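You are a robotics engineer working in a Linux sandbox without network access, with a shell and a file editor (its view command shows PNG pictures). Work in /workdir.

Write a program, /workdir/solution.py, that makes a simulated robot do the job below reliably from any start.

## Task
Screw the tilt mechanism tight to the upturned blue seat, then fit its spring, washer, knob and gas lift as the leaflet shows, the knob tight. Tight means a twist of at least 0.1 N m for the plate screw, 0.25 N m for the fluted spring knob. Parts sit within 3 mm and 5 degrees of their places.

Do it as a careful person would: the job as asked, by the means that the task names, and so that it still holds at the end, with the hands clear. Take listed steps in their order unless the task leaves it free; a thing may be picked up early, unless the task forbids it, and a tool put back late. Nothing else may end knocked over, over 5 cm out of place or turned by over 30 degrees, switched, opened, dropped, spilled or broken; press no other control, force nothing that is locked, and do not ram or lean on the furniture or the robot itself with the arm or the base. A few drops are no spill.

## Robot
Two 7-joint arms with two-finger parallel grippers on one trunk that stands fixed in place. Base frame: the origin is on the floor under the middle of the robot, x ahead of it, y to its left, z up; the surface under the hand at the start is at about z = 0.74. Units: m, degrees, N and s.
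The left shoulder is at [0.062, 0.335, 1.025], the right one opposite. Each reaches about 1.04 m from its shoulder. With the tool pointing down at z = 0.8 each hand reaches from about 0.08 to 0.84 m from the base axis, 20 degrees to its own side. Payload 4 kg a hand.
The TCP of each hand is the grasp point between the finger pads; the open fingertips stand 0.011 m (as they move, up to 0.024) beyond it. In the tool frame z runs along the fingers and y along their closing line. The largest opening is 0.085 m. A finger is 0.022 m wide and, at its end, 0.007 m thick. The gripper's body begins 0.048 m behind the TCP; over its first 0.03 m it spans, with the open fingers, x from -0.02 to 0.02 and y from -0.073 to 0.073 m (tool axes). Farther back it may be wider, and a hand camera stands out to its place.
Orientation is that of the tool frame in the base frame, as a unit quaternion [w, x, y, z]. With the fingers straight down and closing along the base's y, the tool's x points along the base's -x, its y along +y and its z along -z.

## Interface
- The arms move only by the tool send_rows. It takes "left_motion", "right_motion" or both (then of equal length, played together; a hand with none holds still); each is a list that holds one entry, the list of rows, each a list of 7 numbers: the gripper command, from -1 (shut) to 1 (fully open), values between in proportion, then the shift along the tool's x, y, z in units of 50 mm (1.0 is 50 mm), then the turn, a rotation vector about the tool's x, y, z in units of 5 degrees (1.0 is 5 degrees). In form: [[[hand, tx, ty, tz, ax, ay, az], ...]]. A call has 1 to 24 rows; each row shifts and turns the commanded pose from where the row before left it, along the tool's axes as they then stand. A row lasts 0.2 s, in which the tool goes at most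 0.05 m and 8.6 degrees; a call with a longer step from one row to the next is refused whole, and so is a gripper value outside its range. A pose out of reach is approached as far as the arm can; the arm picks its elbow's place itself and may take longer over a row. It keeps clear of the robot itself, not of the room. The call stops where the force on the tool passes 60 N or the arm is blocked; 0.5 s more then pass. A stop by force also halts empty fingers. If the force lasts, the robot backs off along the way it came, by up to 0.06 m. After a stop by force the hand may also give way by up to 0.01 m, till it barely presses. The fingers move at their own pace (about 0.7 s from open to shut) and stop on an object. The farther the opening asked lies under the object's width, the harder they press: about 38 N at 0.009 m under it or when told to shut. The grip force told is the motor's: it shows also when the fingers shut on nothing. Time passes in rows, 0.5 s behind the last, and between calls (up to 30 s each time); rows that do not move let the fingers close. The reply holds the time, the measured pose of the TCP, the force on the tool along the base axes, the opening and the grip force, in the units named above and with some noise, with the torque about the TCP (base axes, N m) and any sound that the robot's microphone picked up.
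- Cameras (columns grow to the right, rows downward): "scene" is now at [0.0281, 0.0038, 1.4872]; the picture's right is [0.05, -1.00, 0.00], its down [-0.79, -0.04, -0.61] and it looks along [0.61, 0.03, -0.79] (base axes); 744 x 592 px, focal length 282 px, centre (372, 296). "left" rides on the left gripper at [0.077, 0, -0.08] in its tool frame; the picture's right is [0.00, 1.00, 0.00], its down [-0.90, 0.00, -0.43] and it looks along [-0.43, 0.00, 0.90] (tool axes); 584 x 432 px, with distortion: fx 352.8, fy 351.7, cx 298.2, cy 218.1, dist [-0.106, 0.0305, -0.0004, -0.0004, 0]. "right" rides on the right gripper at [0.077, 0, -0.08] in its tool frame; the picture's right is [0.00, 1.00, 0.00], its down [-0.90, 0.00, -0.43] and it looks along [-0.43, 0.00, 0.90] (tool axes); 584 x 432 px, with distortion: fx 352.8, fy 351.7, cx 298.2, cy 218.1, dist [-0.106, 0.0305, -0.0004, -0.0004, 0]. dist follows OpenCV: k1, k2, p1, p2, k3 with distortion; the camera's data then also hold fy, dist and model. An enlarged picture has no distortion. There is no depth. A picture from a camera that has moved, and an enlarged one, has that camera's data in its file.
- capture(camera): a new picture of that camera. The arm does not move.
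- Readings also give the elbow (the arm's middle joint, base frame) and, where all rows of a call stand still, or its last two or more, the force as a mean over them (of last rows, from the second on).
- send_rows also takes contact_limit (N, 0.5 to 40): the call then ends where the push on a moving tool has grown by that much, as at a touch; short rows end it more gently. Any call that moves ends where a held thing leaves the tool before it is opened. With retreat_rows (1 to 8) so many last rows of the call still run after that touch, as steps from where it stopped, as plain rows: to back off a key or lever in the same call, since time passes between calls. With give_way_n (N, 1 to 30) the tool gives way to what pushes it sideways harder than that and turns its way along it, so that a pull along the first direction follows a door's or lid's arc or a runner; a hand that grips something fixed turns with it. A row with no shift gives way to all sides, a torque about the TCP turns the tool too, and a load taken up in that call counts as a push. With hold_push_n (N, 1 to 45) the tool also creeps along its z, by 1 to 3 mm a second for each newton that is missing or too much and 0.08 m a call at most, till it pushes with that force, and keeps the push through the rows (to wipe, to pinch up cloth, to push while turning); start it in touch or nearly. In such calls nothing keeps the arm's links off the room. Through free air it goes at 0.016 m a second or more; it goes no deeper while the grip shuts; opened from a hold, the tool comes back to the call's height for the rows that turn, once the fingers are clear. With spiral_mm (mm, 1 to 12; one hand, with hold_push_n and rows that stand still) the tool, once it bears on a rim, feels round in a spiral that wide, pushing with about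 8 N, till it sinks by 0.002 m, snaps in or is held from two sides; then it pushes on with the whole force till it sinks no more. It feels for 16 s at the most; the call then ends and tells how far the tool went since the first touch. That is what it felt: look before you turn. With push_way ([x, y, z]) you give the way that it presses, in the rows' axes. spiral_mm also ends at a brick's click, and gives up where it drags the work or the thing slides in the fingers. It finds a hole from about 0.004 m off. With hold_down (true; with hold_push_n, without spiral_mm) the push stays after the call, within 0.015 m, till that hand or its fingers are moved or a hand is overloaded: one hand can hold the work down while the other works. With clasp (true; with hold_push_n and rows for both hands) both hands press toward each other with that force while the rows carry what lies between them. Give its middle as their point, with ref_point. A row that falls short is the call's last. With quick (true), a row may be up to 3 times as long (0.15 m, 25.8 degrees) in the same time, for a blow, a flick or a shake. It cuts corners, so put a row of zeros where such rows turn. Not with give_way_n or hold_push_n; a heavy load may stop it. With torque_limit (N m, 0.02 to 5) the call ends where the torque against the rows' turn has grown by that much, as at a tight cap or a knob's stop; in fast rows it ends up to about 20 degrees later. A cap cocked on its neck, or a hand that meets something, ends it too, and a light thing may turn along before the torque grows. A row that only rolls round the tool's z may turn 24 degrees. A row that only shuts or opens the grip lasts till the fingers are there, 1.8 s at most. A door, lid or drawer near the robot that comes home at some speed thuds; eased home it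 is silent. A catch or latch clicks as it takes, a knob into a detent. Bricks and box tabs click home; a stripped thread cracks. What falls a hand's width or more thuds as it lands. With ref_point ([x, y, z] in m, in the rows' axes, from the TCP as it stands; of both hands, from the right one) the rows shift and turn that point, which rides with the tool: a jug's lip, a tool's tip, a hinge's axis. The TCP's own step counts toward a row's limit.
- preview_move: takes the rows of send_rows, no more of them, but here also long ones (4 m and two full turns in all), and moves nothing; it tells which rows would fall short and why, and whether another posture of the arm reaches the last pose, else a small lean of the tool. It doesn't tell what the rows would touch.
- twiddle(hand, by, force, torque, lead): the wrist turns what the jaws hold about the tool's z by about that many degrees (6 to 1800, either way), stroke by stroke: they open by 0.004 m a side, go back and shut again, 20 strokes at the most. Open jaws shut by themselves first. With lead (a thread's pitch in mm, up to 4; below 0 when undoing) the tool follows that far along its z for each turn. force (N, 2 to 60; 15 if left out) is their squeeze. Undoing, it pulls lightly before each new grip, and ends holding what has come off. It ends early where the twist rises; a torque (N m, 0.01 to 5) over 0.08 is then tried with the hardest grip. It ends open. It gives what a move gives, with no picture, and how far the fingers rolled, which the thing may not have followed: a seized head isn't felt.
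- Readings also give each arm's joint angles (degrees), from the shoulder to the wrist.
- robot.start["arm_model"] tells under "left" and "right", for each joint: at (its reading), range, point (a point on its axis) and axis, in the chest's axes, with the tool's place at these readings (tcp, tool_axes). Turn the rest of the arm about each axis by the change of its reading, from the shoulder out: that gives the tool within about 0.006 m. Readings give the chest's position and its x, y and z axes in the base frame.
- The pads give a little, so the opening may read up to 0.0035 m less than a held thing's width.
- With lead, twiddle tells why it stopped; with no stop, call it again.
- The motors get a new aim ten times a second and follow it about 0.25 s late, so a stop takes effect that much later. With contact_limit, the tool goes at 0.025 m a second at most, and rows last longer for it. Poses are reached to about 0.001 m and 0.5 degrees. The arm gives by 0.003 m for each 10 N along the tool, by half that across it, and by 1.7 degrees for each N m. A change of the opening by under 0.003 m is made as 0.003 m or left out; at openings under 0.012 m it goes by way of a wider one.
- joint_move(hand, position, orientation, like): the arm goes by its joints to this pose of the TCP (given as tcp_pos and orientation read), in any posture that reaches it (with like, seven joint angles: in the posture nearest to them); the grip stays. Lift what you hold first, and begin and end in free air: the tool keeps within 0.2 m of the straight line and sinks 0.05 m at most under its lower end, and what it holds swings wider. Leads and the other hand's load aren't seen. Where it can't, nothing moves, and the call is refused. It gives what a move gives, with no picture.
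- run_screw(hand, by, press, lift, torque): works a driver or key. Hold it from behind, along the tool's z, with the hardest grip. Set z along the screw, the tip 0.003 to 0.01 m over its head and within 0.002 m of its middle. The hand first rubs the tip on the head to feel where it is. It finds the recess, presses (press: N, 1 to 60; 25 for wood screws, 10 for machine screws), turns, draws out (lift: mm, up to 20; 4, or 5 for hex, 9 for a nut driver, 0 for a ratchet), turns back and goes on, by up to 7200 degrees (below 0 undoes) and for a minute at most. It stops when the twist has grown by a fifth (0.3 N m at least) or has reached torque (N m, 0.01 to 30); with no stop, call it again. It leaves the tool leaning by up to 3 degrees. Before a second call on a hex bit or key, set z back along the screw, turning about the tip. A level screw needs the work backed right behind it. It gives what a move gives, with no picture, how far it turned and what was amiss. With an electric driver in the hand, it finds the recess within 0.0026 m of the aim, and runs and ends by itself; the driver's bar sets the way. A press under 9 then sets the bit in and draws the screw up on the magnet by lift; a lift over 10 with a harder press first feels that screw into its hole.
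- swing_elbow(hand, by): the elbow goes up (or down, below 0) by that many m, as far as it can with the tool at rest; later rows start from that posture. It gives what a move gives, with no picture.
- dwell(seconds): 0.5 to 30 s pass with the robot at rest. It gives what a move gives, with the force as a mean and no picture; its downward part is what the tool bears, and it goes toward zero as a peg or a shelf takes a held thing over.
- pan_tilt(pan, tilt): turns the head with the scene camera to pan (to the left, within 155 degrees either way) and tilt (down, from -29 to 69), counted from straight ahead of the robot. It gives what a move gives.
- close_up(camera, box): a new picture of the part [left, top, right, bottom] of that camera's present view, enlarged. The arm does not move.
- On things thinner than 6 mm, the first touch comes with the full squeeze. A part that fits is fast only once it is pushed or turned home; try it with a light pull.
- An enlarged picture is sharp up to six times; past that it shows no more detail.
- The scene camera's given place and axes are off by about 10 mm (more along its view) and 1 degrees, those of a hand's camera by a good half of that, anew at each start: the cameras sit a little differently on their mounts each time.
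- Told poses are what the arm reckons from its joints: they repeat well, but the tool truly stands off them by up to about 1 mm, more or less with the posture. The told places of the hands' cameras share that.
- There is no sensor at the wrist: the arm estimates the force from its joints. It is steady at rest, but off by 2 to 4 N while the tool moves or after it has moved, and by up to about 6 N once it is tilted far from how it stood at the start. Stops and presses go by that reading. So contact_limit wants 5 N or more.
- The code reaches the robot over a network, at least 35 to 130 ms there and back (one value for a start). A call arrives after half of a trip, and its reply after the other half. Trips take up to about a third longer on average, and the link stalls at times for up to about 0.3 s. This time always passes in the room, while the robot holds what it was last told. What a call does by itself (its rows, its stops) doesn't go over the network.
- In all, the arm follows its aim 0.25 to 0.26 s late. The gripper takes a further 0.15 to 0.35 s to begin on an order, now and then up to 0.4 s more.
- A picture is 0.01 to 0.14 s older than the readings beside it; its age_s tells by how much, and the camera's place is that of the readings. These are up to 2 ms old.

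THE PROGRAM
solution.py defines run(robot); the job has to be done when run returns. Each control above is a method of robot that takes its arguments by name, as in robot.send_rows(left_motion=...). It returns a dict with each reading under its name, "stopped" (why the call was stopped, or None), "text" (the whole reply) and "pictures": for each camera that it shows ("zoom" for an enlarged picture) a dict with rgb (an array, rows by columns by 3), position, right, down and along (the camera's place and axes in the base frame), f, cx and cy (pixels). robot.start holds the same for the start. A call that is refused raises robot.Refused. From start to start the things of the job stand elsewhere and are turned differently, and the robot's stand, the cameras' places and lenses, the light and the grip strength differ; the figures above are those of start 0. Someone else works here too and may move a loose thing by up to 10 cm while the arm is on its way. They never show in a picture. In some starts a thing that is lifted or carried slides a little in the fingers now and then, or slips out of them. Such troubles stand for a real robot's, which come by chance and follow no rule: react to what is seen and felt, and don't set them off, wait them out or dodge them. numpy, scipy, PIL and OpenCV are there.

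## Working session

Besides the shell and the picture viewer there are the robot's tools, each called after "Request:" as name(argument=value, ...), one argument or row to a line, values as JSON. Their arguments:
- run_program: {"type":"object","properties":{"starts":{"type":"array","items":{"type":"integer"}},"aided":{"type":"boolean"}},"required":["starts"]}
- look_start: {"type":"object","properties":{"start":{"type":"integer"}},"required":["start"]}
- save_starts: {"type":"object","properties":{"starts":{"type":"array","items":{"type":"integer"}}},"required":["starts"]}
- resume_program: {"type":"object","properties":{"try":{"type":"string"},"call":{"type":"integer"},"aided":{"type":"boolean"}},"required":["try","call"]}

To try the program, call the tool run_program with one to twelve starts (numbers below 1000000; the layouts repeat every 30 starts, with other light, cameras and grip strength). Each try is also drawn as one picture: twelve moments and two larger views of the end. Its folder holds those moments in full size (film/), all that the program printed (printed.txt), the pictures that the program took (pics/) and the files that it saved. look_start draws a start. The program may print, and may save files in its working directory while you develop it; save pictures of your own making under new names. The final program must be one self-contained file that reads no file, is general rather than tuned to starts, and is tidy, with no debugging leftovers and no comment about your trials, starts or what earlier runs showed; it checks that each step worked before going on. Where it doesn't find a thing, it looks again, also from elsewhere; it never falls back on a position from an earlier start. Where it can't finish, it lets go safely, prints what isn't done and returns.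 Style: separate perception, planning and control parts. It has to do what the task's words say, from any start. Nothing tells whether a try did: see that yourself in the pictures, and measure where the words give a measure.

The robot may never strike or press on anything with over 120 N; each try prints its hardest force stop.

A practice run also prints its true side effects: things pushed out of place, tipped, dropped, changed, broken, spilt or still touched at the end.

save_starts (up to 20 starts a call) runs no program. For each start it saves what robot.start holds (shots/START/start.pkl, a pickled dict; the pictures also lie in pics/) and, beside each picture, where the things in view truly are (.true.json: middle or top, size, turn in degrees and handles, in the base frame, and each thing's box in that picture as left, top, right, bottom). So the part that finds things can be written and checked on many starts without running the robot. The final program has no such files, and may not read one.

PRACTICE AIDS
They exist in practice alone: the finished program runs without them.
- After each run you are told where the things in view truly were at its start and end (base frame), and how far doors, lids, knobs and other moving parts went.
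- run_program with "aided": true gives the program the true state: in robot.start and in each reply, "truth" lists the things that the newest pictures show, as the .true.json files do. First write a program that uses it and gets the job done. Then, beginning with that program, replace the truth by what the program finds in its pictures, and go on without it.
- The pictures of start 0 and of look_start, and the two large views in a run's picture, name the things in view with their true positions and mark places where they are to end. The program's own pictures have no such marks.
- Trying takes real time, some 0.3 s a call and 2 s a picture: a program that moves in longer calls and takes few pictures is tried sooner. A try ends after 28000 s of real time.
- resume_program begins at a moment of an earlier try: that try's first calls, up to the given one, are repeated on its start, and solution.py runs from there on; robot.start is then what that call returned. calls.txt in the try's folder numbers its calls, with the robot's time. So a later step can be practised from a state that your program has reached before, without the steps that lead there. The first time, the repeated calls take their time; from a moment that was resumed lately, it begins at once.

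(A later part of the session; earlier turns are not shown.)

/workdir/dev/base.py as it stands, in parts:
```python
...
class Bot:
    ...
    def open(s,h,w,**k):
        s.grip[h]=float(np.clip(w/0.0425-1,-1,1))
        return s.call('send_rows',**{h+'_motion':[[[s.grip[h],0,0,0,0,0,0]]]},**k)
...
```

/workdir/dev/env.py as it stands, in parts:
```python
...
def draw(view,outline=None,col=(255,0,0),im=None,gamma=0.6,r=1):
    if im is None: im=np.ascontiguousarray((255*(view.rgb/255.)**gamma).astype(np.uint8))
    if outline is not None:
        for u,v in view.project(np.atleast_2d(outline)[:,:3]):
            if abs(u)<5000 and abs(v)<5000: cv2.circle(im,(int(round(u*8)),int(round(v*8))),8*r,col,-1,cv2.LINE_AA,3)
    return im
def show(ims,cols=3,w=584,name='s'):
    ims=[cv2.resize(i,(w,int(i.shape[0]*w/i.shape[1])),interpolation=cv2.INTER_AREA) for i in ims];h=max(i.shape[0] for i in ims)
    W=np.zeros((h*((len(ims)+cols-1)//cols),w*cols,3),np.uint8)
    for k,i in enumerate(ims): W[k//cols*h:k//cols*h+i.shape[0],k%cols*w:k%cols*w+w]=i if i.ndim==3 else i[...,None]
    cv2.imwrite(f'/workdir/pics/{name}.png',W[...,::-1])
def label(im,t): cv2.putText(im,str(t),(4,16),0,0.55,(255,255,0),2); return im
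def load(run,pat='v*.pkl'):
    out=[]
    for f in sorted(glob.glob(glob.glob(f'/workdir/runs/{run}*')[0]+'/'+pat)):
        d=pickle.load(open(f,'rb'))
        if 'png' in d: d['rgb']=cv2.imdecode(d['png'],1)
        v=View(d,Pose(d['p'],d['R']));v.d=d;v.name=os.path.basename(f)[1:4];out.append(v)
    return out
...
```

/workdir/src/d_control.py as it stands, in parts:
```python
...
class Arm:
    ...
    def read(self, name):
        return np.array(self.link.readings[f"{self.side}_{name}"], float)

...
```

Request:
run_program(
  starts=[0,3,7,9,13,19,20,23,25,28],
  aided=true,
)

```text
start 0: the program ran to its end; ended at 111 s after 95 calls; force stops 0; side effects: none; picture: runs/022_start0/film.png
truly, at the start (base frame, m): blue task seat middle [0.648, -0.037, 0.767], turned -90.0 degrees; small tilt mechanism middle [0.608, 0.296, 0.798], turned -90.0 degrees; tilt spring middle [0.568, -0.301, 0.77], turned -90.0 degrees; spring washer middle [0.568, -0.421, 0.762], turned -90.0 degrees; short gas lift middle [0.753, 0.243, 0.871], turned -90.0 degrees; plate screw middle [0.473, -0.363, 0.75], turned 166.0 degrees; plate screw middle [0.515, -0.475, 0.744], turned 64.0 degrees; plate screw middle [0.549, -0.475, 0.744], turned -102.0 degrees; plate screw middle [0.469, -0.454, 0.744], turned -148.0 degrees; fluted spring knob middle [0.633, -0.361, 0.771], turned -90.0 degrees; knob board middle [0.578, -0.361, 0.753], turned -90.0 degrees; cross screwdriver middle [0.756, -0.41, 0.841], turned -92.0 degrees; electric cross screwdriver middle [0.758, -0.324, 0.899], turned -92.0 degrees; way bar (green end pushed in: it drives in; red: o middle [0.754, -0.324, 0.848], slid to 0.005 (shut -0.005, open 0.005); mechanism board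 middle [0.638, 0.298, 0.764], turned -90.0 degrees; electric cross screwdriver shaft middle [0.759, -0.324, 0.795], turned to -0.1 degrees (shut 0.0, open 360.0)
truly, at the end (base frame, m): blue task seat middle [0.648, -0.037, 0.767], turned -90.0 degrees; small tilt mechanism middle [0.608, 0.296, 0.798], turned -90.0 degrees; tilt spring middle [0.568, -0.301, 0.77], turned -90.0 degrees; spring washer middle [0.568, -0.421, 0.762], turned -90.0 degrees; short gas lift middle [0.753, 0.243, 0.871], turned -90.0 degrees; plate screw middle [0.549, -0.475, 0.744], turned -102.0 degrees; fluted spring knob middle [0.633, -0.361, 0.771], turned -90.0 degrees; mechanism board middle [0.638, 0.298, 0.764], turned -90.0 degrees; knob board middle [0.578, -0.361, 0.753], turned -90.0 degrees; seat leaflet middle [0.953, -0.036, 0.873], turned -90.0 degrees; cross screwdriver middle [0.756, -0.41, 0.841], turned -92.0 degrees; electric cross screwdriver middle [0.758, -0.324, 0.899], turned -92.0 degrees
truly, parts that move: way bar (green end pushed in: it drives in; red: o slides from -5 (shut) to 5 (open) mm: 5 at the start, 5 to 5 on the way, 5 at the end; electric cross screwdriver shaft turns from 0 (shut) to 360 (open) degrees: -0.1 at the start, -0.1 to -0.1 on the way, -0.1 at the end

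start 3: the program ran to its end; ended at 114 s after 98 calls; force stops 0; side effects: none; picture: runs/022_start3/film.png
truly, at the start (base frame, m): blue task seat middle [0.648, 0.034, 0.767], turned -90.0 degrees; small tilt mechanism middle [0.608, 0.367, 0.798], turned -90.0 degrees; tilt spring middle [0.568, -0.231, 0.77], turned -90.0 degrees; spring washer middle [0.568, -0.351, 0.762], turned -90.0 degrees; short gas lift middle [0.753, 0.314, 0.871], turned -90.0 degrees; plate screw middle [0.466, -0.234, 0.744], turned -51.0 degrees; plate screw middle [0.543, -0.304, 0.753], turned -165.0 degrees; plate screw middle [0.503, -0.313, 0.761], turned -90.0 degrees; plate screw middle [0.473, -0.367, 0.749], turned -119.0 degrees; fluted spring knob middle [0.651, -0.446, 0.766], turned 3.0 degrees; electric cross screwdriver middle [0.756, -0.248, 0.899], turned -90.0 degrees; knob board middle [0.578, -0.291, 0.753], turned -90.0 degrees
truly, at the end (base frame, m): blue task seat middle [0.648, 0.034, 0.767], turned -90.0 degrees; small tilt mechanism middle [0.608, 0.367, 0.798], turned -90.0 degrees; tilt spring middle [0.568, -0.231, 0.77], turned -90.0 degrees; spring washer middle [0.568, -0.351, 0.762], turned -90.0 degrees; short gas lift middle [0.753, 0.314, 0.871], turned -90.0 degrees; plate screw middle [0.466, -0.234, 0.744], turned -51.0 degrees; plate screw middle [0.543, -0.304, 0.753], turned -165.0 degrees; plate screw middle [0.473, -0.367, 0.749], turned -119.0 degrees; fluted spring knob middle [0.651, -0.446, 0.766], turned 3.0 degrees; mechanism board middle [0.638, 0.369, 0.764], turned -90.0 degrees; seat leaflet middle [0.953, 0.035, 0.873], turned -90.0 degrees; knob board middle [0.578, -0.291, 0.753],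 turned -90.0 degrees; cross screwdriver middle [0.757, -0.334, 0.841], turned -90.0 degrees
truly, parts that move: way bar (green end pushed in: it drives in; red: o slides from -5 (shut) to 5 (open) mm: 5 at the start, 5 to 5 on the way, 5 at the end; electric cross screwdriver shaft turns from 0 (shut) to 360 (open) degrees: -0.1 at the start, -0.1 to -0.1 on the way, -0.1 at the end

start 7: the program ran to its end; ended at 115 s after 95 calls; force stops 0; side effects: none; picture: runs/022_start7/film.png
truly, at the start (base frame, m): blue task seat middle [0.648, -0.037, 0.767], turned -90.0 degrees; small tilt mechanism middle [0.608, 0.296, 0.798], turned -90.0 degrees; tilt spring middle [0.568, -0.301, 0.77], turned -90.0 degrees; spring washer middle [0.568, -0.421, 0.762], turned -90.0 degrees; short gas lift middle [0.753, 0.243, 0.871], turned -90.0 degrees; plate screw middle [0.471, -0.422, 0.749], turned -159.0 degrees; plate screw middle [0.522, -0.45, 0.753], turned -18.0 degrees; plate screw middle [0.53, -0.402, 0.753], turned -3.0 degrees; plate screw middle [0.657, -0.457, 0.753], turned -117.0 degrees; fluted spring knob middle [0.633, -0.361, 0.771], turned -90.0 degrees; mechanism board middle [0.638, 0.298, 0.764], turned -90.0 degrees
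truly, at the end (base frame, m): blue task seat middle [0.648, -0.037, 0.767], turned -90.0 degrees; small tilt mechanism middle [0.608, 0.296, 0.798], turned -90.0 degrees; tilt spring middle [0.568, -0.301, 0.77], turned -90.0 degrees; spring washer middle [0.568, -0.421, 0.762], turned -90.0 degrees; short gas lift middle [0.753, 0.243, 0.871], turned -90.0 degrees; plate screw middle [0.471, -0.422, 0.749], turned -159.0 degrees; plate screw middle [0.522, -0.45, 0.753], turned -18.0 degrees; plate screw middle [0.657, -0.457, 0.753], turned -117.0 degrees; fluted spring knob middle [0.633, -0.361, 0.771], turned -90.0 degrees; mechanism board middle [0.638, 0.298, 0.764], turned -90.0 degrees; knob board middle [0.578, -0.361, 0.753], turned -90.0 degrees; seat leaflet middle [0.953, -0.036, 0.873], turned -90.0 degrees; cross screwdriver middle [0.762, -0.398, 0.841], turned -93.0 degrees; electric cross screwdriver middle [0.766, -0.312, 0.899], turned -93.0 degrees
truly, parts that move: way bar (green end pushed in: it drives in; red: o slides from -5 (shut) to 5 (open) mm: 5 at the start, 5 to 5 on the way, 5 at the end; electric cross screwdriver shaft turns from 0 (shut) to 360 (open) degrees: -0.1 at the start, -0.1 to -0.1 on the way, -0.1 at the end

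start 9: the program ran to its end; ended at 113 s after 96 calls; force stops 0; side effects: none; picture: runs/022_start9/film.png
truly, at the start (base frame, m): blue task seat middle [0.683, 0.14, 0.767], turned -90.0 degrees; small tilt mechanism middle [0.643, 0.473, 0.798], turned -90.0 degrees; tilt spring middle [0.603, -0.125, 0.77], turned -90.0 degrees; spring washer middle [0.603, -0.245, 0.762], turned -90.0 degrees; short gas lift middle [0.788, 0.42, 0.871], turned -90.0 degrees; plate screw middle [0.628, -0.296, 0.748], turned -116.0 degrees; plate screw middle [0.488, -0.173, 0.744], turned 123.0 degrees; plate screw middle [0.674, -0.28, 0.753], turned -138.0 degrees; plate screw middle [0.518, -0.281, 0.752], turned -53.0 degrees; fluted spring knob middle [0.668, -0.185, 0.771], turned -90.0 degrees; knob board middle [0.613, -0.185, 0.753], turned -90.0 degrees; electric cross screwdriver middle [0.803, -0.132, 0.899], turned -94.0 degrees; cross screwdriver middle [0.798, -0.218, 0.841], turned -94.0 degrees; way bar (green end pushed in: it drives in; red: o middle [0.798, -0.132, 0.848], slid to 0.005 (shut -0.005, open 0.005)
truly, at the end (base frame, m): blue task seat middle [0.683, 0.14, 0.767], turned -90.0 degrees; small tilt mechanism middle [0.643, 0.473, 0.798], turned -90.0 degrees; tilt spring middle [0.603, -0.125, 0.77], turned -90.0 degrees; spring washer middle [0.603, -0.245, 0.762], turned -90.0 degrees; short gas lift middle [0.788, 0.42, 0.871], turned -90.0 degrees; plate screw middle [0.628, -0.296, 0.748], turned -116.0 degrees; plate screw middle [0.674, -0.28, 0.753], turned -138.0 degrees; fluted spring knob middle [0.668, -0.185, 0.771], turned -90.0 degrees; mechanism board middle [0.673, 0.475, 0.764], turned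 -90.0 degrees; seat leaflet middle [0.988, 0.141, 0.873], turned -90.0 degrees
truly, parts that move: way bar (green end pushed in: it drives in; red: o slides from -5 (shut) to 5 (open) mm: 5 at the start, 5 to 5 on the way, 5 at the end; electric cross screwdriver shaft turns from 0 (shut) to 360 (open) degrees: -0.1 at the start, -0.1 to -0.1 on the way, -0.1 at the end

start 13: the program ran to its end; ended at 109 s after 96 calls; force stops 0; side effects: none; picture: runs/022_start13/film.png
truly, at the start (base frame, m): blue task seat middle [0.648, 0.105, 0.767], turned -90.0 degrees; small tilt mechanism middle [0.621, 0.444, 0.798], turned -87.0 degrees; tilt spring middle [0.472, -0.321, 0.765], turned 142.0 degrees; spring washer middle [0.571, -0.275, 0.762], turned -88.0 degrees; short gas lift middle [0.769, 0.399, 0.871], turned -87.0 degrees; plate screw middle [0.48, -0.195, 0.753], turned -146.0 degrees; plate screw middle [0.473, -0.173, 0.749], turned -165.0 degrees; plate screw middle [0.531, -0.241, 0.753], turned -129.0 degrees; plate screw middle [0.527, -0.18, 0.753], turned 75.0 degrees; fluted spring knob middle [0.634, -0.213, 0.771], turned -88.0 degrees; knob board middle [0.579, -0.215, 0.753], turned -88.0 degrees; electric cross screwdriver middle [0.754, -0.182, 0.899], turned -88.0 degrees; way bar (green end pushed in: it drives in; red: o middle [0.749, -0.182, 0.848], slid to 0.005 (shut -0.005, open 0.005); cross screwdriver middle [0.757, -0.267, 0.841], turned -88.0 degrees; electric cross screwdriver shaft middle [0.754, -0.181, 0.795], turned to -0.1 degrees (shut 0.0, open 360.0); tool block middle [0.756, -0.224, 0.775], turned -88.0 degrees
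truly, at the end (base frame, m): blue task seat middle [0.648, 0.105, 0.767], turned -90.0 degrees; small tilt mechanism middle [0.621, 0.444, 0.798], turned -87.0 degrees; tilt spring middle [0.472, -0.321, 0.765], turned 142.0 degrees; spring washer middle [0.571, -0.275, 0.762], turned -88.0 degrees; short gas lift middle [0.769, 0.399, 0.871], turned -87.0 degrees; fluted spring knob middle [0.634, -0.213, 0.771], turned -88.0 degrees; mechanism board middle [0.651, 0.448, 0.764], turned -87.0 degrees; seat leaflet middle [0.953, 0.105, 0.873], turned -90.0 degrees
truly, parts that move: way bar (green end pushed in: it drives in; red: o slides from -5 (shut) to 5 (open) mm: 5 at the start, 5 to 5 on the way, 5 at the end; electric cross screwdriver shaft turns from 0 (shut) to 360 (open) degrees: -0.1 at the start, -0.1 to -0.1 on the way, -0.1 at the end

start 19: the program ran to its end; ended at 112 s after 97 calls; force stops 0; side effects: none; picture: runs/022_start19/film.png
truly, at the start (base frame, m): blue task seat middle [0.683, -0.072, 0.767], turned -90.0 degrees; small tilt mechanism middle [0.638, 0.269, 0.798], turned -92.0 degrees; tilt spring middle [0.603, -0.337, 0.77], turned -90.0 degrees; spring washer middle [0.603, -0.457, 0.762], turned -90.0 degrees; short gas lift middle [0.781, 0.212, 0.871], turned -92.0 degrees; plate screw middle [0.49, -0.398, 0.744], turned -13.0 degrees; plate screw middle [0.562, -0.426, 0.753], turned -172.0 degrees; plate screw middle [0.508, -0.478, 0.749], turned 157.0 degrees; plate screw middle [0.664, -0.476, 0.753], turned -2.0 degrees; fluted spring knob middle [0.668, -0.397, 0.771], turned -90.0 degrees
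truly, at the end (base frame, m): blue task seat middle [0.683, -0.072, 0.767], turned -90.0 degrees; small tilt mechanism middle [0.638, 0.269, 0.798], turned -92.0 degrees; tilt spring middle [0.603, -0.337, 0.77], turned -90.0 degrees; spring washer middle [0.603, -0.457, 0.762], turned -90.0 degrees; short gas lift middle [0.781, 0.212, 0.871], turned -92.0 degrees; plate screw middle [0.49, -0.398, 0.744], turned -13.0 degrees; plate screw middle [0.562, -0.426, 0.753], turned -172.0 degrees; plate screw middle [0.664, -0.476, 0.753], turned -2.0 degrees; fluted spring knob middle [0.668, -0.397, 0.771], turned -90.0 degrees; mechanism board middle [0.668, 0.271, 0.764], turned -92.0 degrees; knob board middle [0.613, -0.397, 0.753], turned -90.0 degrees; seat leaflet middle [0.988, -0.071, 0.873], turned -90.0 degrees
truly, parts that move: way bar (green end pushed in: it drives in; red: o slides from -5 (shut) to 5 (open) mm: 5 at the start, 5 to 5 on the way, 5 at the end; electric cross screwdriver shaft turns from 0 (shut) to 360 (open) degrees: -0.1 at the start, -0.1 to -0.1 on the way, -0.1 at the end

start 20: the program ran to its end; ended at 108 s after 97 calls; force stops 0; side effects: none; picture: runs/022_start20/film.png
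truly, at the start (base frame, m): blue task seat middle [0.648, -0.037, 0.767], turned -90.0 degrees; small tilt mechanism middle [0.608, 0.296, 0.798], turned -90.0 degrees; tilt spring middle [0.568, -0.301, 0.77], turned -90.0 degrees; spring washer middle [0.568, -0.421, 0.762], turned -90.0 degrees; short gas lift middle [0.753, 0.243, 0.871], turned -90.0 degrees; plate screw middle [0.525, -0.32, 0.753], turned 107.0 degrees; plate screw middle [0.602, -0.474, 0.752], turned -99.0 degrees; plate screw middle [0.645, -0.451, 0.753], turned -47.0 degrees; plate screw middle [0.514, -0.474, 0.752], turned -4.0 degrees; fluted spring knob middle [0.633, -0.361, 0.771], turned -90.0 degrees; mechanism board middle [0.638, 0.298, 0.764], turned -90.0 degrees
truly, at the end (base frame, m): blue task seat middle [0.648, -0.037, 0.767], turned -90.0 degrees; small tilt mechanism middle [0.608, 0.296, 0.798], turned -90.0 degrees; tilt spring middle [0.568, -0.301, 0.77], turned -90.0 degrees; spring washer middle [0.568, -0.421, 0.762], turned -90.0 degrees; short gas lift middle [0.753, 0.243, 0.871], turned -90.0 degrees; plate screw middle [0.602, -0.474, 0.752], turned -99.0 degrees; plate screw middle [0.645, -0.451, 0.753], turned -47.0 degrees; fluted spring knob middle [0.633, -0.361, 0.771], turned -90.0 degrees; mechanism board middle [0.638, 0.298, 0.764], turned -90.0 degrees; knob board middle [0.578, -0.361, 0.753], turned -90.0 degrees; seat leaflet middle [0.953, -0.036, 0.873], turned -90.0 degrees; electric cross screwdriver middle [0.754, -0.33, 0.899], turned -88.0 degrees; cross screwdriver middle [0.758, -0.416, 0.841], turned -88.0 degrees
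truly, parts that move: way bar (green end pushed in: it drives in; red: o slides from -5 (shut) to 5 (open) mm: 5 at the start, 5 to 5 on the way, 5 at the end; electric cross screwdriver shaft turns from 0 (shut) to 360 (open) degrees: -0.1 at the start, -0.1 to -0.1 on the way, -0.1 at the end

start 23: the program ran to its end; ended at 115 s after 95 calls; force stops 0; side effects: none; picture: runs/022_start23/film.png
truly, at the start (base frame, m): blue task seat middle [0.718, 0.105, 0.767], turned -90.0 degrees; small tilt mechanism middle [0.677, 0.445, 0.798], turned -92.0 degrees; tilt spring middle [0.638, -0.16, 0.77], turned -90.0 degrees; spring washer middle [0.638, -0.28, 0.762], turned -90.0 degrees; short gas lift middle [0.82, 0.386, 0.871], turned -92.0 degrees; plate screw middle [0.596, -0.218, 0.753], turned 146.0 degrees; plate screw middle [0.543, -0.23, 0.744], turned 143.0 degrees; plate screw middle [0.739, -0.338, 0.744], turned -64.0 degrees; plate screw middle [0.658, -0.328, 0.749], turned -108.0 degrees; fluted spring knob middle [0.703, -0.22, 0.771], turned -90.0 degrees; knob board middle [0.648, -0.22, 0.753], turned -90.0 degrees
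truly, at the end (base frame, m): blue task seat middle [0.718, 0.105, 0.767], turned -90.0 degrees; small tilt mechanism middle [0.677, 0.445, 0.798], turned -92.0 degrees; tilt spring middle [0.638, -0.16, 0.77], turned -90.0 degrees; spring washer middle [0.638, -0.28, 0.762], turned -90.0 degrees; short gas lift middle [0.82, 0.386, 0.871], turned -92.0 degrees; plate screw middle [0.596, -0.218, 0.753], turned 146.0 degrees; plate screw middle [0.543, -0.23, 0.744], turned 143.0 degrees; plate screw middle [0.739, -0.338, 0.744], turned -64.0 degrees; plate screw middle [0.658, -0.328, 0.749], turned -108.0 degrees; fluted spring knob middle [0.703, -0.22, 0.771], turned -90.0 degrees; mechanism board middle [0.707, 0.445, 0.764], turned -92.0 degrees; seat leaflet middle [1.024, 0.105, 0.873], turned -90.0 degrees
truly, parts that move: way bar (green end pushed in: it drives in; red: o slides from -5 (shut) to 5 (open) mm: 5 at the start, 5 to 5 on the way, 5 at the end; electric cross screwdriver shaft turns from 0 (shut) to 360 (open) degrees: -0.1 at the start, -0.1 to -0.1 on the way, -0.1 at the end

start 25: the program ran to its end; ended at 103 s after 96 calls; force stops 0; side effects: none; picture: runs/022_start25/film.png
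truly, at the start (base frame, m): blue task seat middle [0.648, 0.105, 0.767], turned -90.0 degrees; small tilt mechanism middle [0.608, 0.438, 0.798], turned -90.0 degrees; tilt spring middle [0.568, -0.16, 0.77], turned -90.0 degrees; spring washer middle [0.568, -0.28, 0.762], turned -90.0 degrees; short gas lift middle [0.753, 0.385, 0.871], turned -90.0 degrees; plate screw middle [0.599, -0.335, 0.744], turned -129.0 degrees; plate screw middle [0.548, -0.219, 0.753], turned 169.0 degrees; plate screw middle [0.519, -0.327, 0.744], turned -62.0 degrees; plate screw middle [0.501, -0.152, 0.761], turned 0.0 degrees; fluted spring knob middle [0.633, -0.22, 0.771], turned -90.0 degrees
truly, at the end (base frame, m): blue task seat middle [0.648, 0.105, 0.767], turned -90.0 degrees; small tilt mechanism middle [0.608, 0.438, 0.798], turned -90.0 degrees; tilt spring middle [0.568, -0.16, 0.77], turned -90.0 degrees; spring washer middle [0.568, -0.28, 0.762], turned -90.0 degrees; short gas lift middle [0.753, 0.385, 0.871], turned -90.0 degrees; plate screw middle [0.599, -0.335, 0.744], turned -129.0 degrees; plate screw middle [0.548, -0.219, 0.753], turned 169.0 degrees; plate screw middle [0.519, -0.327, 0.744], turned -62.0 degrees; fluted spring knob middle [0.633, -0.22, 0.771], turned -90.0 degrees; mechanism board middle [0.638, 0.44, 0.764], turned -90.0 degrees; seat leaflet middle [0.953, 0.105, 0.873], turned -90.0 degrees
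truly, parts that move: way bar (green end pushed in: it drives in; red: o slides from -5 (shut) to 5 (open) mm: 5 at the start, 5 to 5 on the way, 5 at the end; electric cross screwdriver shaft turns from 0 (shut) to 360 (open) degrees: -0.1 at the start, -0.1 to -0.1 on the way, -0.1 at the end

start 28: the program ran to its end; ended at 118 s after 98 calls; force stops 0; side effects: none; picture: runs/022_start28/film.png
truly, at the start (base frame, m): blue task seat middle [0.648, 0.105, 0.767], turned -90.0 degrees; small tilt mechanism middle [0.608, 0.438, 0.798], turned -90.0 degrees; tilt spring middle [0.596, -0.367, 0.757], turned -175.0 degrees; spring washer middle [0.568, -0.28, 0.762], turned -90.0 degrees; short gas lift middle [0.753, 0.385, 0.871], turned -90.0 degrees; plate screw middle [0.481, -0.125, 0.752], turned -179.0 degrees; plate screw middle [0.521, -0.332, 0.752], turned -117.0 degrees; plate screw middle [0.529, -0.172, 0.753], turned -95.0 degrees; plate screw middle [0.55, -0.192, 0.753], turned -175.0 degrees; fluted spring knob middle [0.633, -0.22, 0.771], turned -90.0 degrees; knob board middle [0.578, -0.22, 0.753], turned -90.0 degrees; electric cross screwdriver middle [0.767, -0.164, 0.899], turned -98.0 degrees; cross screwdriver middle [0.756, -0.249, 0.841], turned -98.0 degrees; way bar (green end pushed in: it drives in; red: o middle [0.763, -0.163, 0.848], slid to 0.005 (shut -0.005, open 0.005)
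truly, at the end (base frame, m): blue task seat middle [0.648, 0.105, 0.767], turned -90.0 degrees; small tilt mechanism middle [0.608, 0.438, 0.798], turned -90.0 degrees; tilt spring middle [0.596, -0.367, 0.757], turned -175.0 degrees; spring washer middle [0.568, -0.28, 0.762], turned -90.0 degrees; short gas lift middle [0.753, 0.385, 0.871], turned -90.0 degrees; plate screw middle [0.55, -0.192, 0.753], turned -175.0 degrees; fluted spring knob middle [0.633, -0.22, 0.771], turned -90.0 degrees; mechanism board middle [0.638, 0.44, 0.764], turned -90.0 degrees; seat leaflet middle [0.953, 0.105, 0.873], turned -90.0 degrees
truly, parts that move: way bar (green end pushed in: it drives in; red: o slides from -5 (shut) to 5 (open) mm: 5 at the start, 5 to 5 on the way, 5 at the end; electric cross screwdriver shaft turns from 0 (shut) to 360 (open) degrees: -0.1 at the start, -0.1 to -0.1 on the way, -0.1 at the end
```

```bash
cd /workdir; cut -c1-170 runs/022_start3/out.txt | head -50; grep -h fail runs/022*/out.txt | cut -c1-150; cat > /tmp/t.py <<'E'
exec(open('/workdir/dev/env.py').read())
ims=[]
for s in (0,3,7,9,13,19,20,23,25,28):
    V=load(f'022_start{s}');ims.append(label(draw(V[1],gamma=1),s))
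show(ims[:9],3,640)
E
sed -i "s#glob.glob(f'/workdir/runs/{run}\*')\[0\]#(glob.glob(f'/workdir/runs/{run}')+glob.glob(f'/workdir/runs/{run}*'))[0]#" dev/env.py; python3 /tmp/t.py
```

```text
True
True
jm [-129.3241] 30.79012740362984 [-7.  0. 20. 90. -5. 81. 27.]
park right n 17 t 20.7 [ 0.4004 -0.47    1.14  ] F [ 0.2 -0.5  0.2] T [ 0.11  0.06 -0.05] op 0.0853 0.1 J [-24   1   3  90  -5  81  27]
jm [-211.3033] 30.182642792487258 [-7.  0. 19. 90. -5. 81. 27.]
park left n 20 t 29.4 [0.4    0.4702 1.14  ] F [-0.1  0.6 -0.1] T [ 0.1  -0.11 -0.01] op 0.0853 0.1 J [-13   0  13  90  -5  81  27]
survey right n 28 t 32.8 [ 0.4804 -0.2156  0.9724] F [-0.1 -1.3  0.6] T [ 0.28 -0.05  0.  ] op 0.0853 0.0 J [ 12   9 -10 118  21  32 -39]
survey right n 30 t 34.6 [ 0.4803 -0.376   0.9725] F [-0.3  0.9 -0.9] T [-0.09  0.02  0.  ] op 0.0853 0.1 J [-16   6  -7 121  -6  28  14]
survey right n 32 t 36.3 [ 0.579  -0.3054  0.9717] F [-0.6 -0.2  0. ] T [ 0.16 -0.13 -0.11] op 0.0853 0.0 J [  0  18  -5 106   6  32  -8]
plate screw right n 36 t 40.4 [ 0.4299 -0.2042  0.8038] F [-0.1 -1.   1.7] T [0.36 0.01 0.09] op 0.0853 0.1 J [ 52  34  30 144   3 -20 -33]
plate screw right n 38 t 46.6 [ 0.431  -0.2529  0.8032] F [ 0.  -0.9  2.1] T [0.17 0.3  0.2 ] op 0.0853 0.0 J [-28  73 -85 145 -70 -87  60]
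plate screw right n 41 t 50.1 [ 0.5063 -0.273   0.8126] F [ 0.1 -1.   1. ] T [0.23 0.06 0.15] op 0.0853 0.1 J [-36  76 -88 133 -69 -83  80]
plate screw right n 43 t 51.4 [ 0.5075 -0.3239  0.812 ] F [-1.4 -0.8 -0.2] T [ 0.24 -0.14  0.06] op 0.0853 0.0 J [-46  76 -89 133 -69 -79  89]
plate screw right n 46 t 54.4 [ 0.4667 -0.2817  0.82  ] F [-0.2 -1.2  1. ] T [0.31 0.05 0.14] op 0.0853 0.0 J [-38  72 -89 140 -71 -83  74]
plate screw right n 48 t 55.7 [ 0.4671 -0.3334  0.8207] F [-1.4 -1.2  0.3] T [ 0.27 -0.17 -0.02] op 0.0853 0.1 J [-49  73 -90 140 -70 -79  84]
   call 50 send_rows {} None ['right hand out of reach, approached as far as the arm can: row 3 (row 3: joint 4 at its end (1 is at the shoulder); short by 0.019 m and 0.
   call 51 send_rows {} None ['right hand out of reach, approached as far as the arm can: row 1 (row 1: joint 4 at its end (1 is at the shoulder); short by 0.011 m and 0.
   call 52 send_rows {} None ['right hand out of reach, approached as far as the arm can: row 1 (row 1: joint 4 at its end (1 is at the shoulder); short by 0.007 m and 1.
fail plate screw the right arm fell short by 7 mm [ 0.4368 -0.3367  0.8084]
 right n 52 t 60.4 [ 0.4399 -0.3387  0.8149] F [-0.2 -1.8  0.6] T [ 0.28 -0.07  0.09] op 0.0853 0.0 J [-50  68 -86 145 -69 -74  78]
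plate screw right n 53 t 60.4 [ 0.4399 -0.3387  0.8149] F [-0.2 -1.8  0.6] T [ 0.28 -0.07  0.09] op 0.0853 0.0 J [-50  68 -86 145 -69 -74  78]
plate screw right n 55 t 61.7 [ 0.4368 -0.3862  0.8085] F [ 0.2 -0.5  0.9] T [0.35 0.08 0.09] op 0.0853 0.0 J [-62  71 -85 145 -66 -70  89]
tilt spring right n 58 t 65.5 [ 0.5299 -0.2003  0.8597] F [-1.2 -1.   1. ] T [ 0.21 -0.18  0.03] op 0.0853 0.1 J [-25  60 -82 123 -80 -71  78]
tilt spring right n 60 t 66.7 [ 0.5292 -0.2512  0.8593] F [-0.1 -0.2  0.1] T [ 0.23 -0.1  -0.04] op 0.0853 0.0 J [-34  60 -83 126 -79 -69  82]
spring washer right n 63 t 69.6 [ 0.5307 -0.32    0.832 ] F [-0.6 -1.7  0.1] T [ 0.14 -0.06  0.05] op 0.0853 0.1 J [-46  65 -82 129 -73 -66  89]
spring washer right n 65 t 70.8 [ 0.532  -0.3716  0.8311] F [-1.5  0.2  2.2] T [ 0.   -0.06  0.21] op 0.0853 0.1 J [-55  66 -82 128 -74 -61  99]
fluted spring knob right n 68 t 74.0 [ 0.6124 -0.4142  0.8559] F [-1.2 -0.9  0.6] T [ 0.28 -0.32  0.1 ] op 0.0853 0.0 J [-56  67 -83 111 -82 -59 118]
fluted spring knob right n 70 t 75.2 [ 0.6129 -0.4662  0.8547] F [-0.4 -1.7 -0.2] T [ 0.4  -0.03  0.18] op 0.0853 0.0 J [-62  69 -83 108 -85 -57 128]
driver right n 77 t 88.0 [ 0.6266 -0.2079  0.92  ] F [-0.6 -1.4 -0.1] T [ 0.16 -0.16  0.24] op 0.0853 0.1 J [ -22   45  -64  117  -70  -52 -108]
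driver right n 79 t 89.5 [ 0.6252 -0.2889  0.9198] F [-0.4  0.6  0.4] T [ 0.23 -0.12 -0.06] op 0.0853 0.2 J [ -36   44  -64  121  -65  -44 -104]
mech left n 83 t 95.2 [0.4921 0.4145 0.9998] F [-0.4  1.3 -0.5] T [-0.26  0.    0.05] op 0.0853 0.3 J [ -3   6  14 115 -14  36  26]
mech left n 85 t 96.8 [0.491  0.3142 0.9997] F [ 0.9  0.2 -0.3] T [-0.12  0.14  0.04] op 0.0853 0.0 J [ 11   4   9 117   0  33  -2]
seat left n 87 t 99.1 [0.5716 0.0817 1.0148] F [ 0.8 -0.9 -0.7] T [0.14 0.18 0.04] op 0.0853 0.1 J [ 36  23   4  89  15  48 -40]
seat left n 89 t 100.8 [ 0.5719 -0.0187  1.0159] F [ 1.  -0.2 -0.5] T [-0.04  0.27  0.06] op 0.0853 0.1 J [ 45  31   5  76  17  56 -49]
lift left n 95 t 112.2 [0.6227 0.344  0.9502] F [ 2.8  0.  -1.3] T [-0.09  0.11  0.13] op 0.0853 0.1 J [   2   22   13  120 -108   18  -60]
lift left n 97 t 113.4 [0.6229 0.2835 0.9506] F [ 1.4  0.4 -0.5] T [-0.04  0.09  0.07] op 0.0853 0.1 J [  13   22   15  121 -121   13  -55]
[0.005]
fail plate screw the right arm fell short by 33 mm [ 0.4324 -0.338   0.8126]
fail plate screw the right arm fell short by 7 mm [ 0.4368 -0.3367  0.8084]
```

View /workdir/pics/s.png

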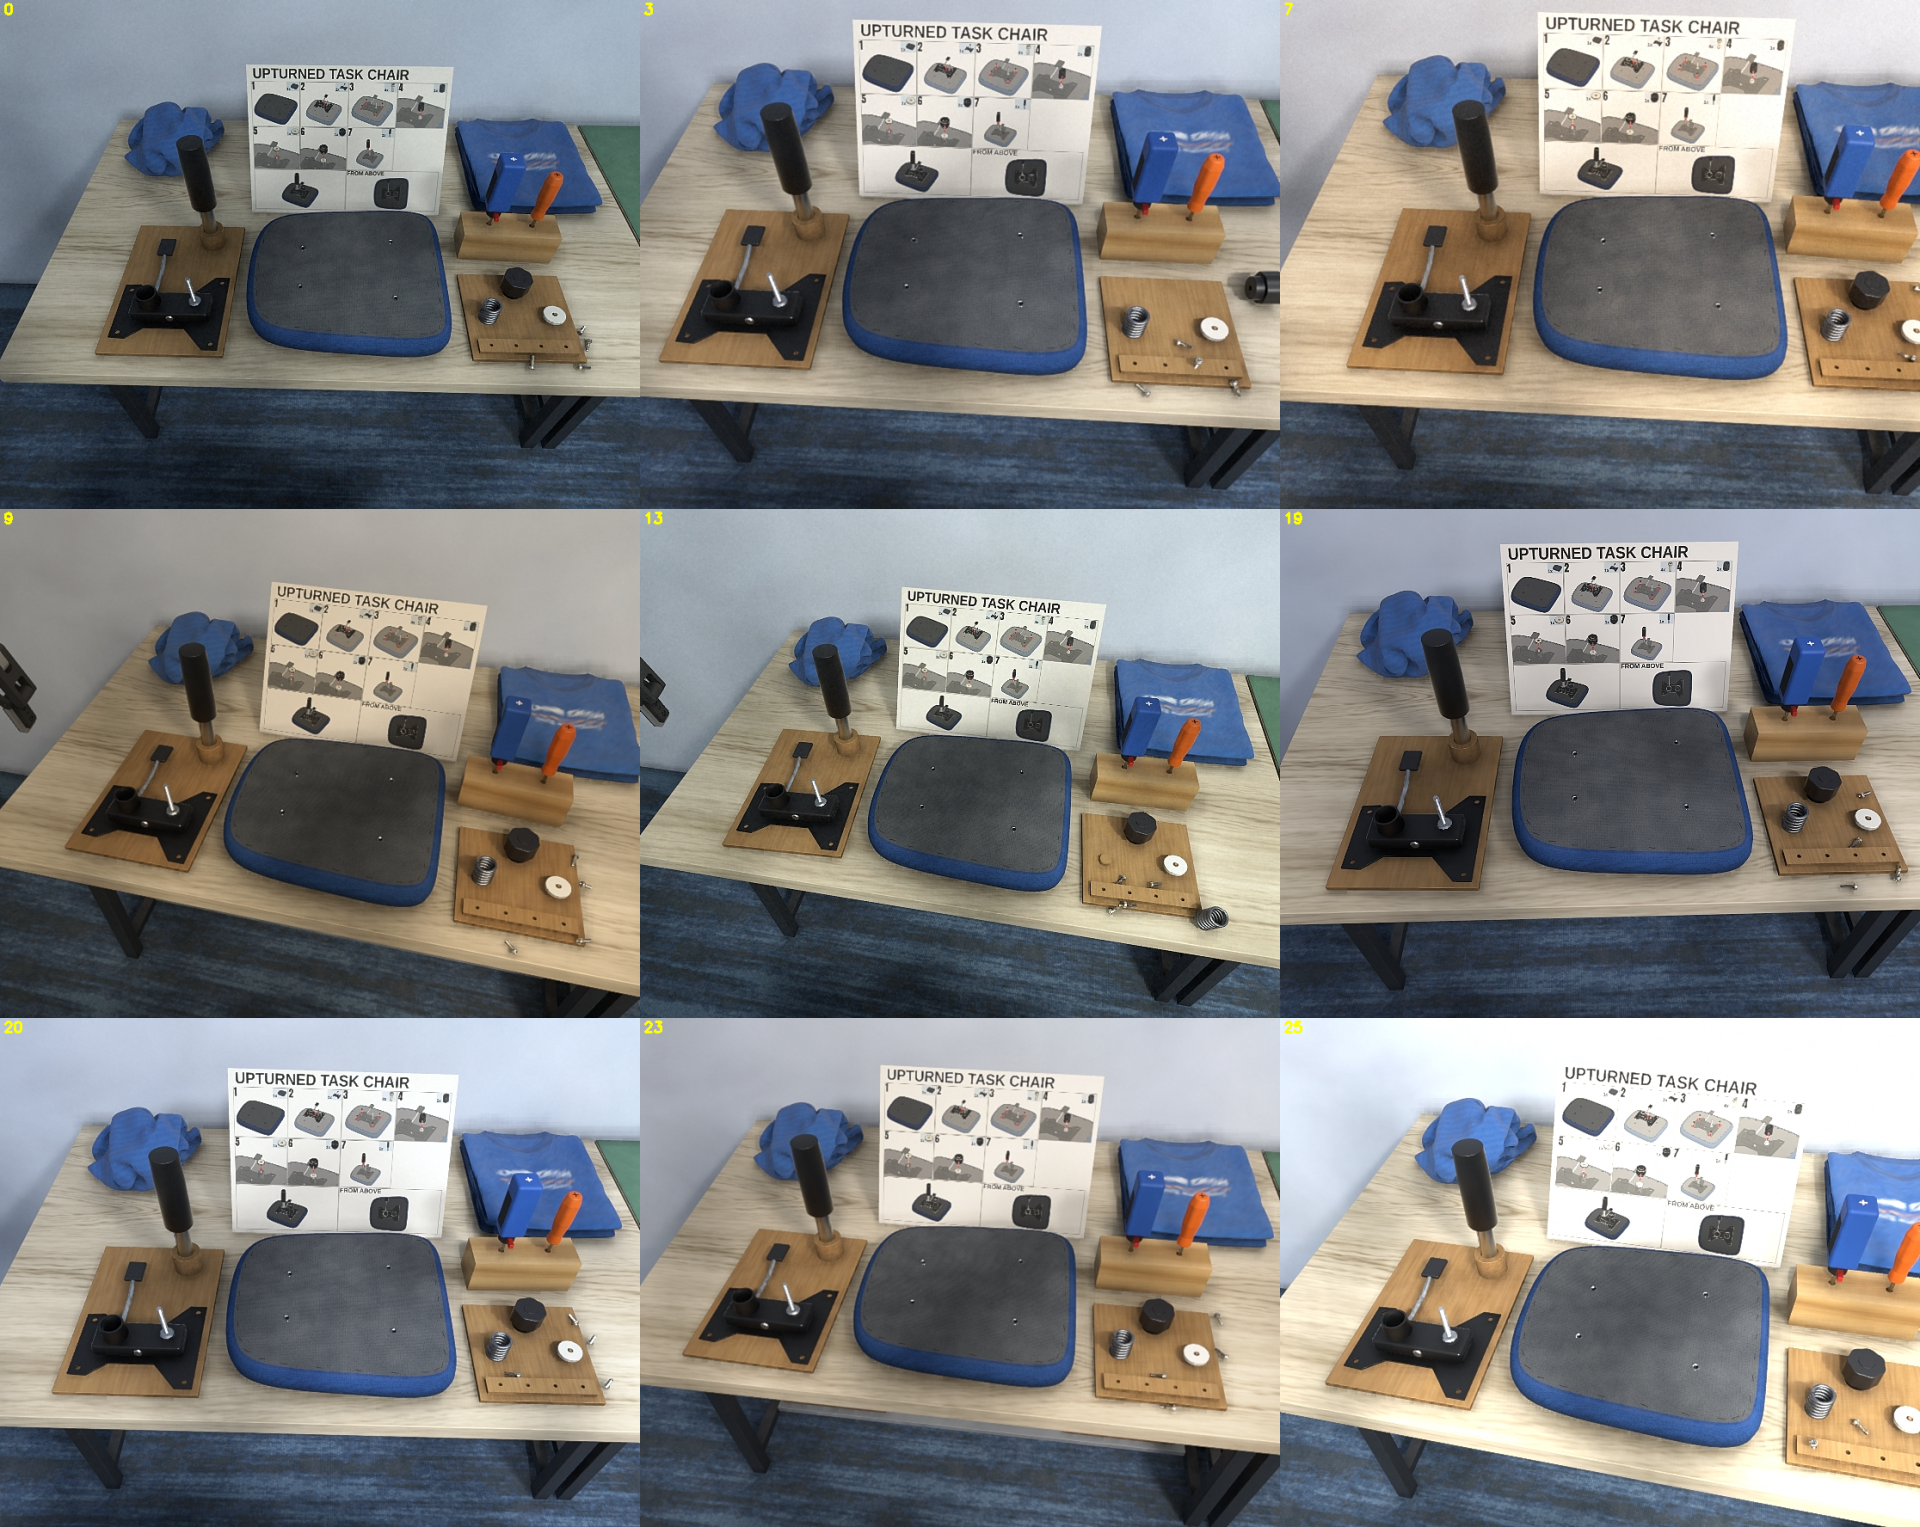

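```bash
cd /workdir && cat > /tmp/t.py <<'E'
exec(open('/workdir/dev/env.py').read())
ims=[]
for s in (0,9,13,20,25,28):
    V=[v for v in load(f'022_start{s}') if v.d['tag']=='plate screw']
    ims+=[label(draw(v,gamma=1)[40:390,110:470].copy(),s) for v in V[::2]]
show(ims,6,320)
E
python3 /tmp/t.py
```

```text
(no output)
```

View /workdir/pics/s.png

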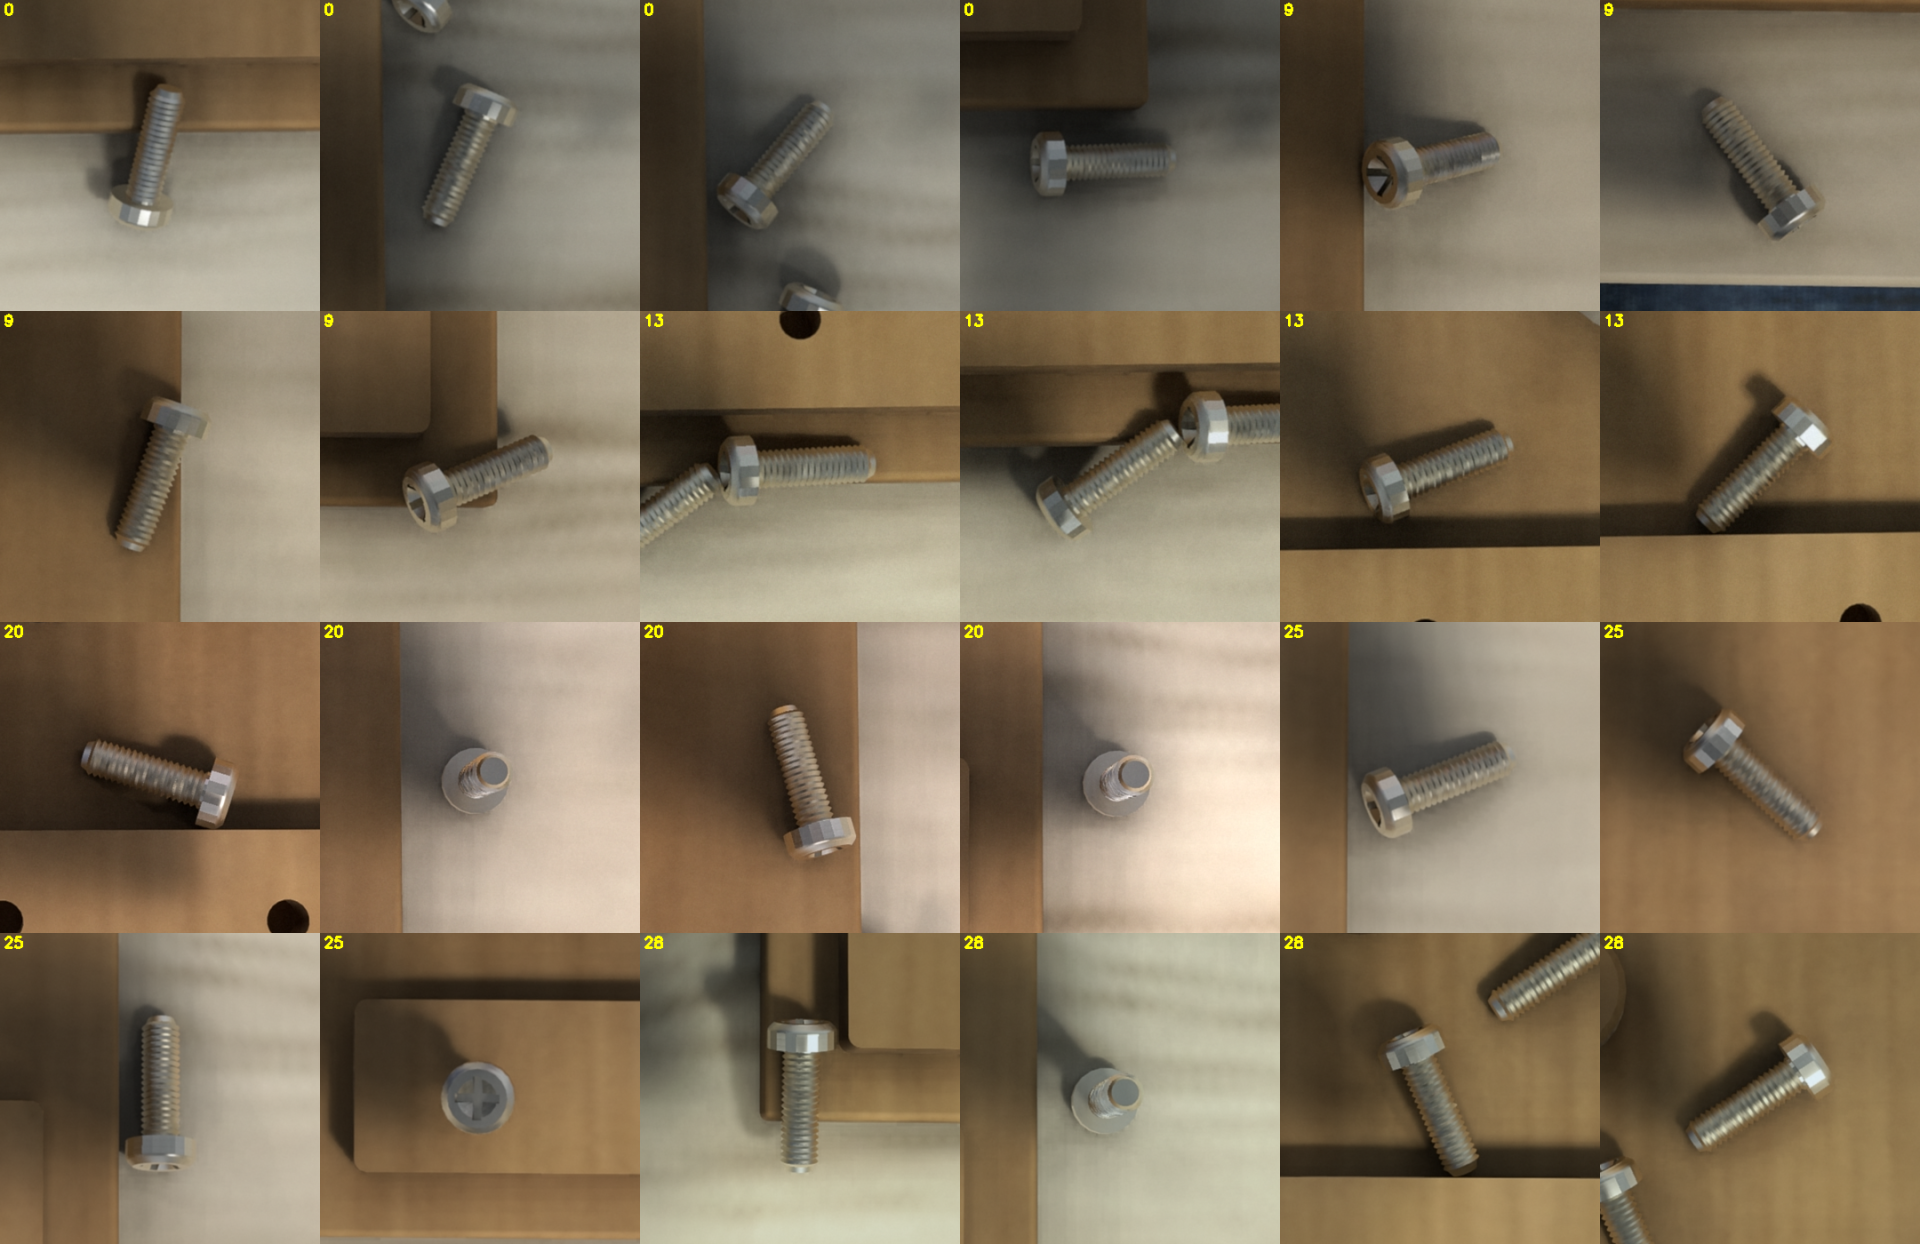

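```bash
cd /workdir && cat > /tmp/t.py <<'E'
exec(open('/workdir/dev/env.py').read())
ims=[]
def busy(v,s):
    soft=cv2.GaussianBlur(v.tone,(0,0),s)
    gx,gy=[cv2.Sobel(soft,cv2.CV_32F,d,1-d)*s*2.5/8 for d in(1,0)]
    return np.sqrt((gx**2+gy**2).mean(-1))
for s in (0,9,20,28):
    V=[v for v in load(f'022_start{s}') if v.d['tag']=='plate screw']
    for v in V[::2][:3]:
        b=busy(v,1.2);ims.append((255*np.tanh(b/0.1)).astype(np.uint8)[40:390,110:470])
        c=cv2.GaussianBlur(v.tone[...,2]-v.tone[...,0],(0,0),1);ims.append(np.clip(255+c*280-40,0,255).astype(np.uint8)[40:390,110:470])
show(ims,6,300)
ims=[]
for s in (0,13,25):
    V=[v for v in load(f'022_start{s}') if v.d['tag']=='survey']
    ims+=[draw(v,gamma=1) for v in V]
show(ims,3,584,'s2')
E
python3 /tmp/t.py
```

```text
(no output)
```

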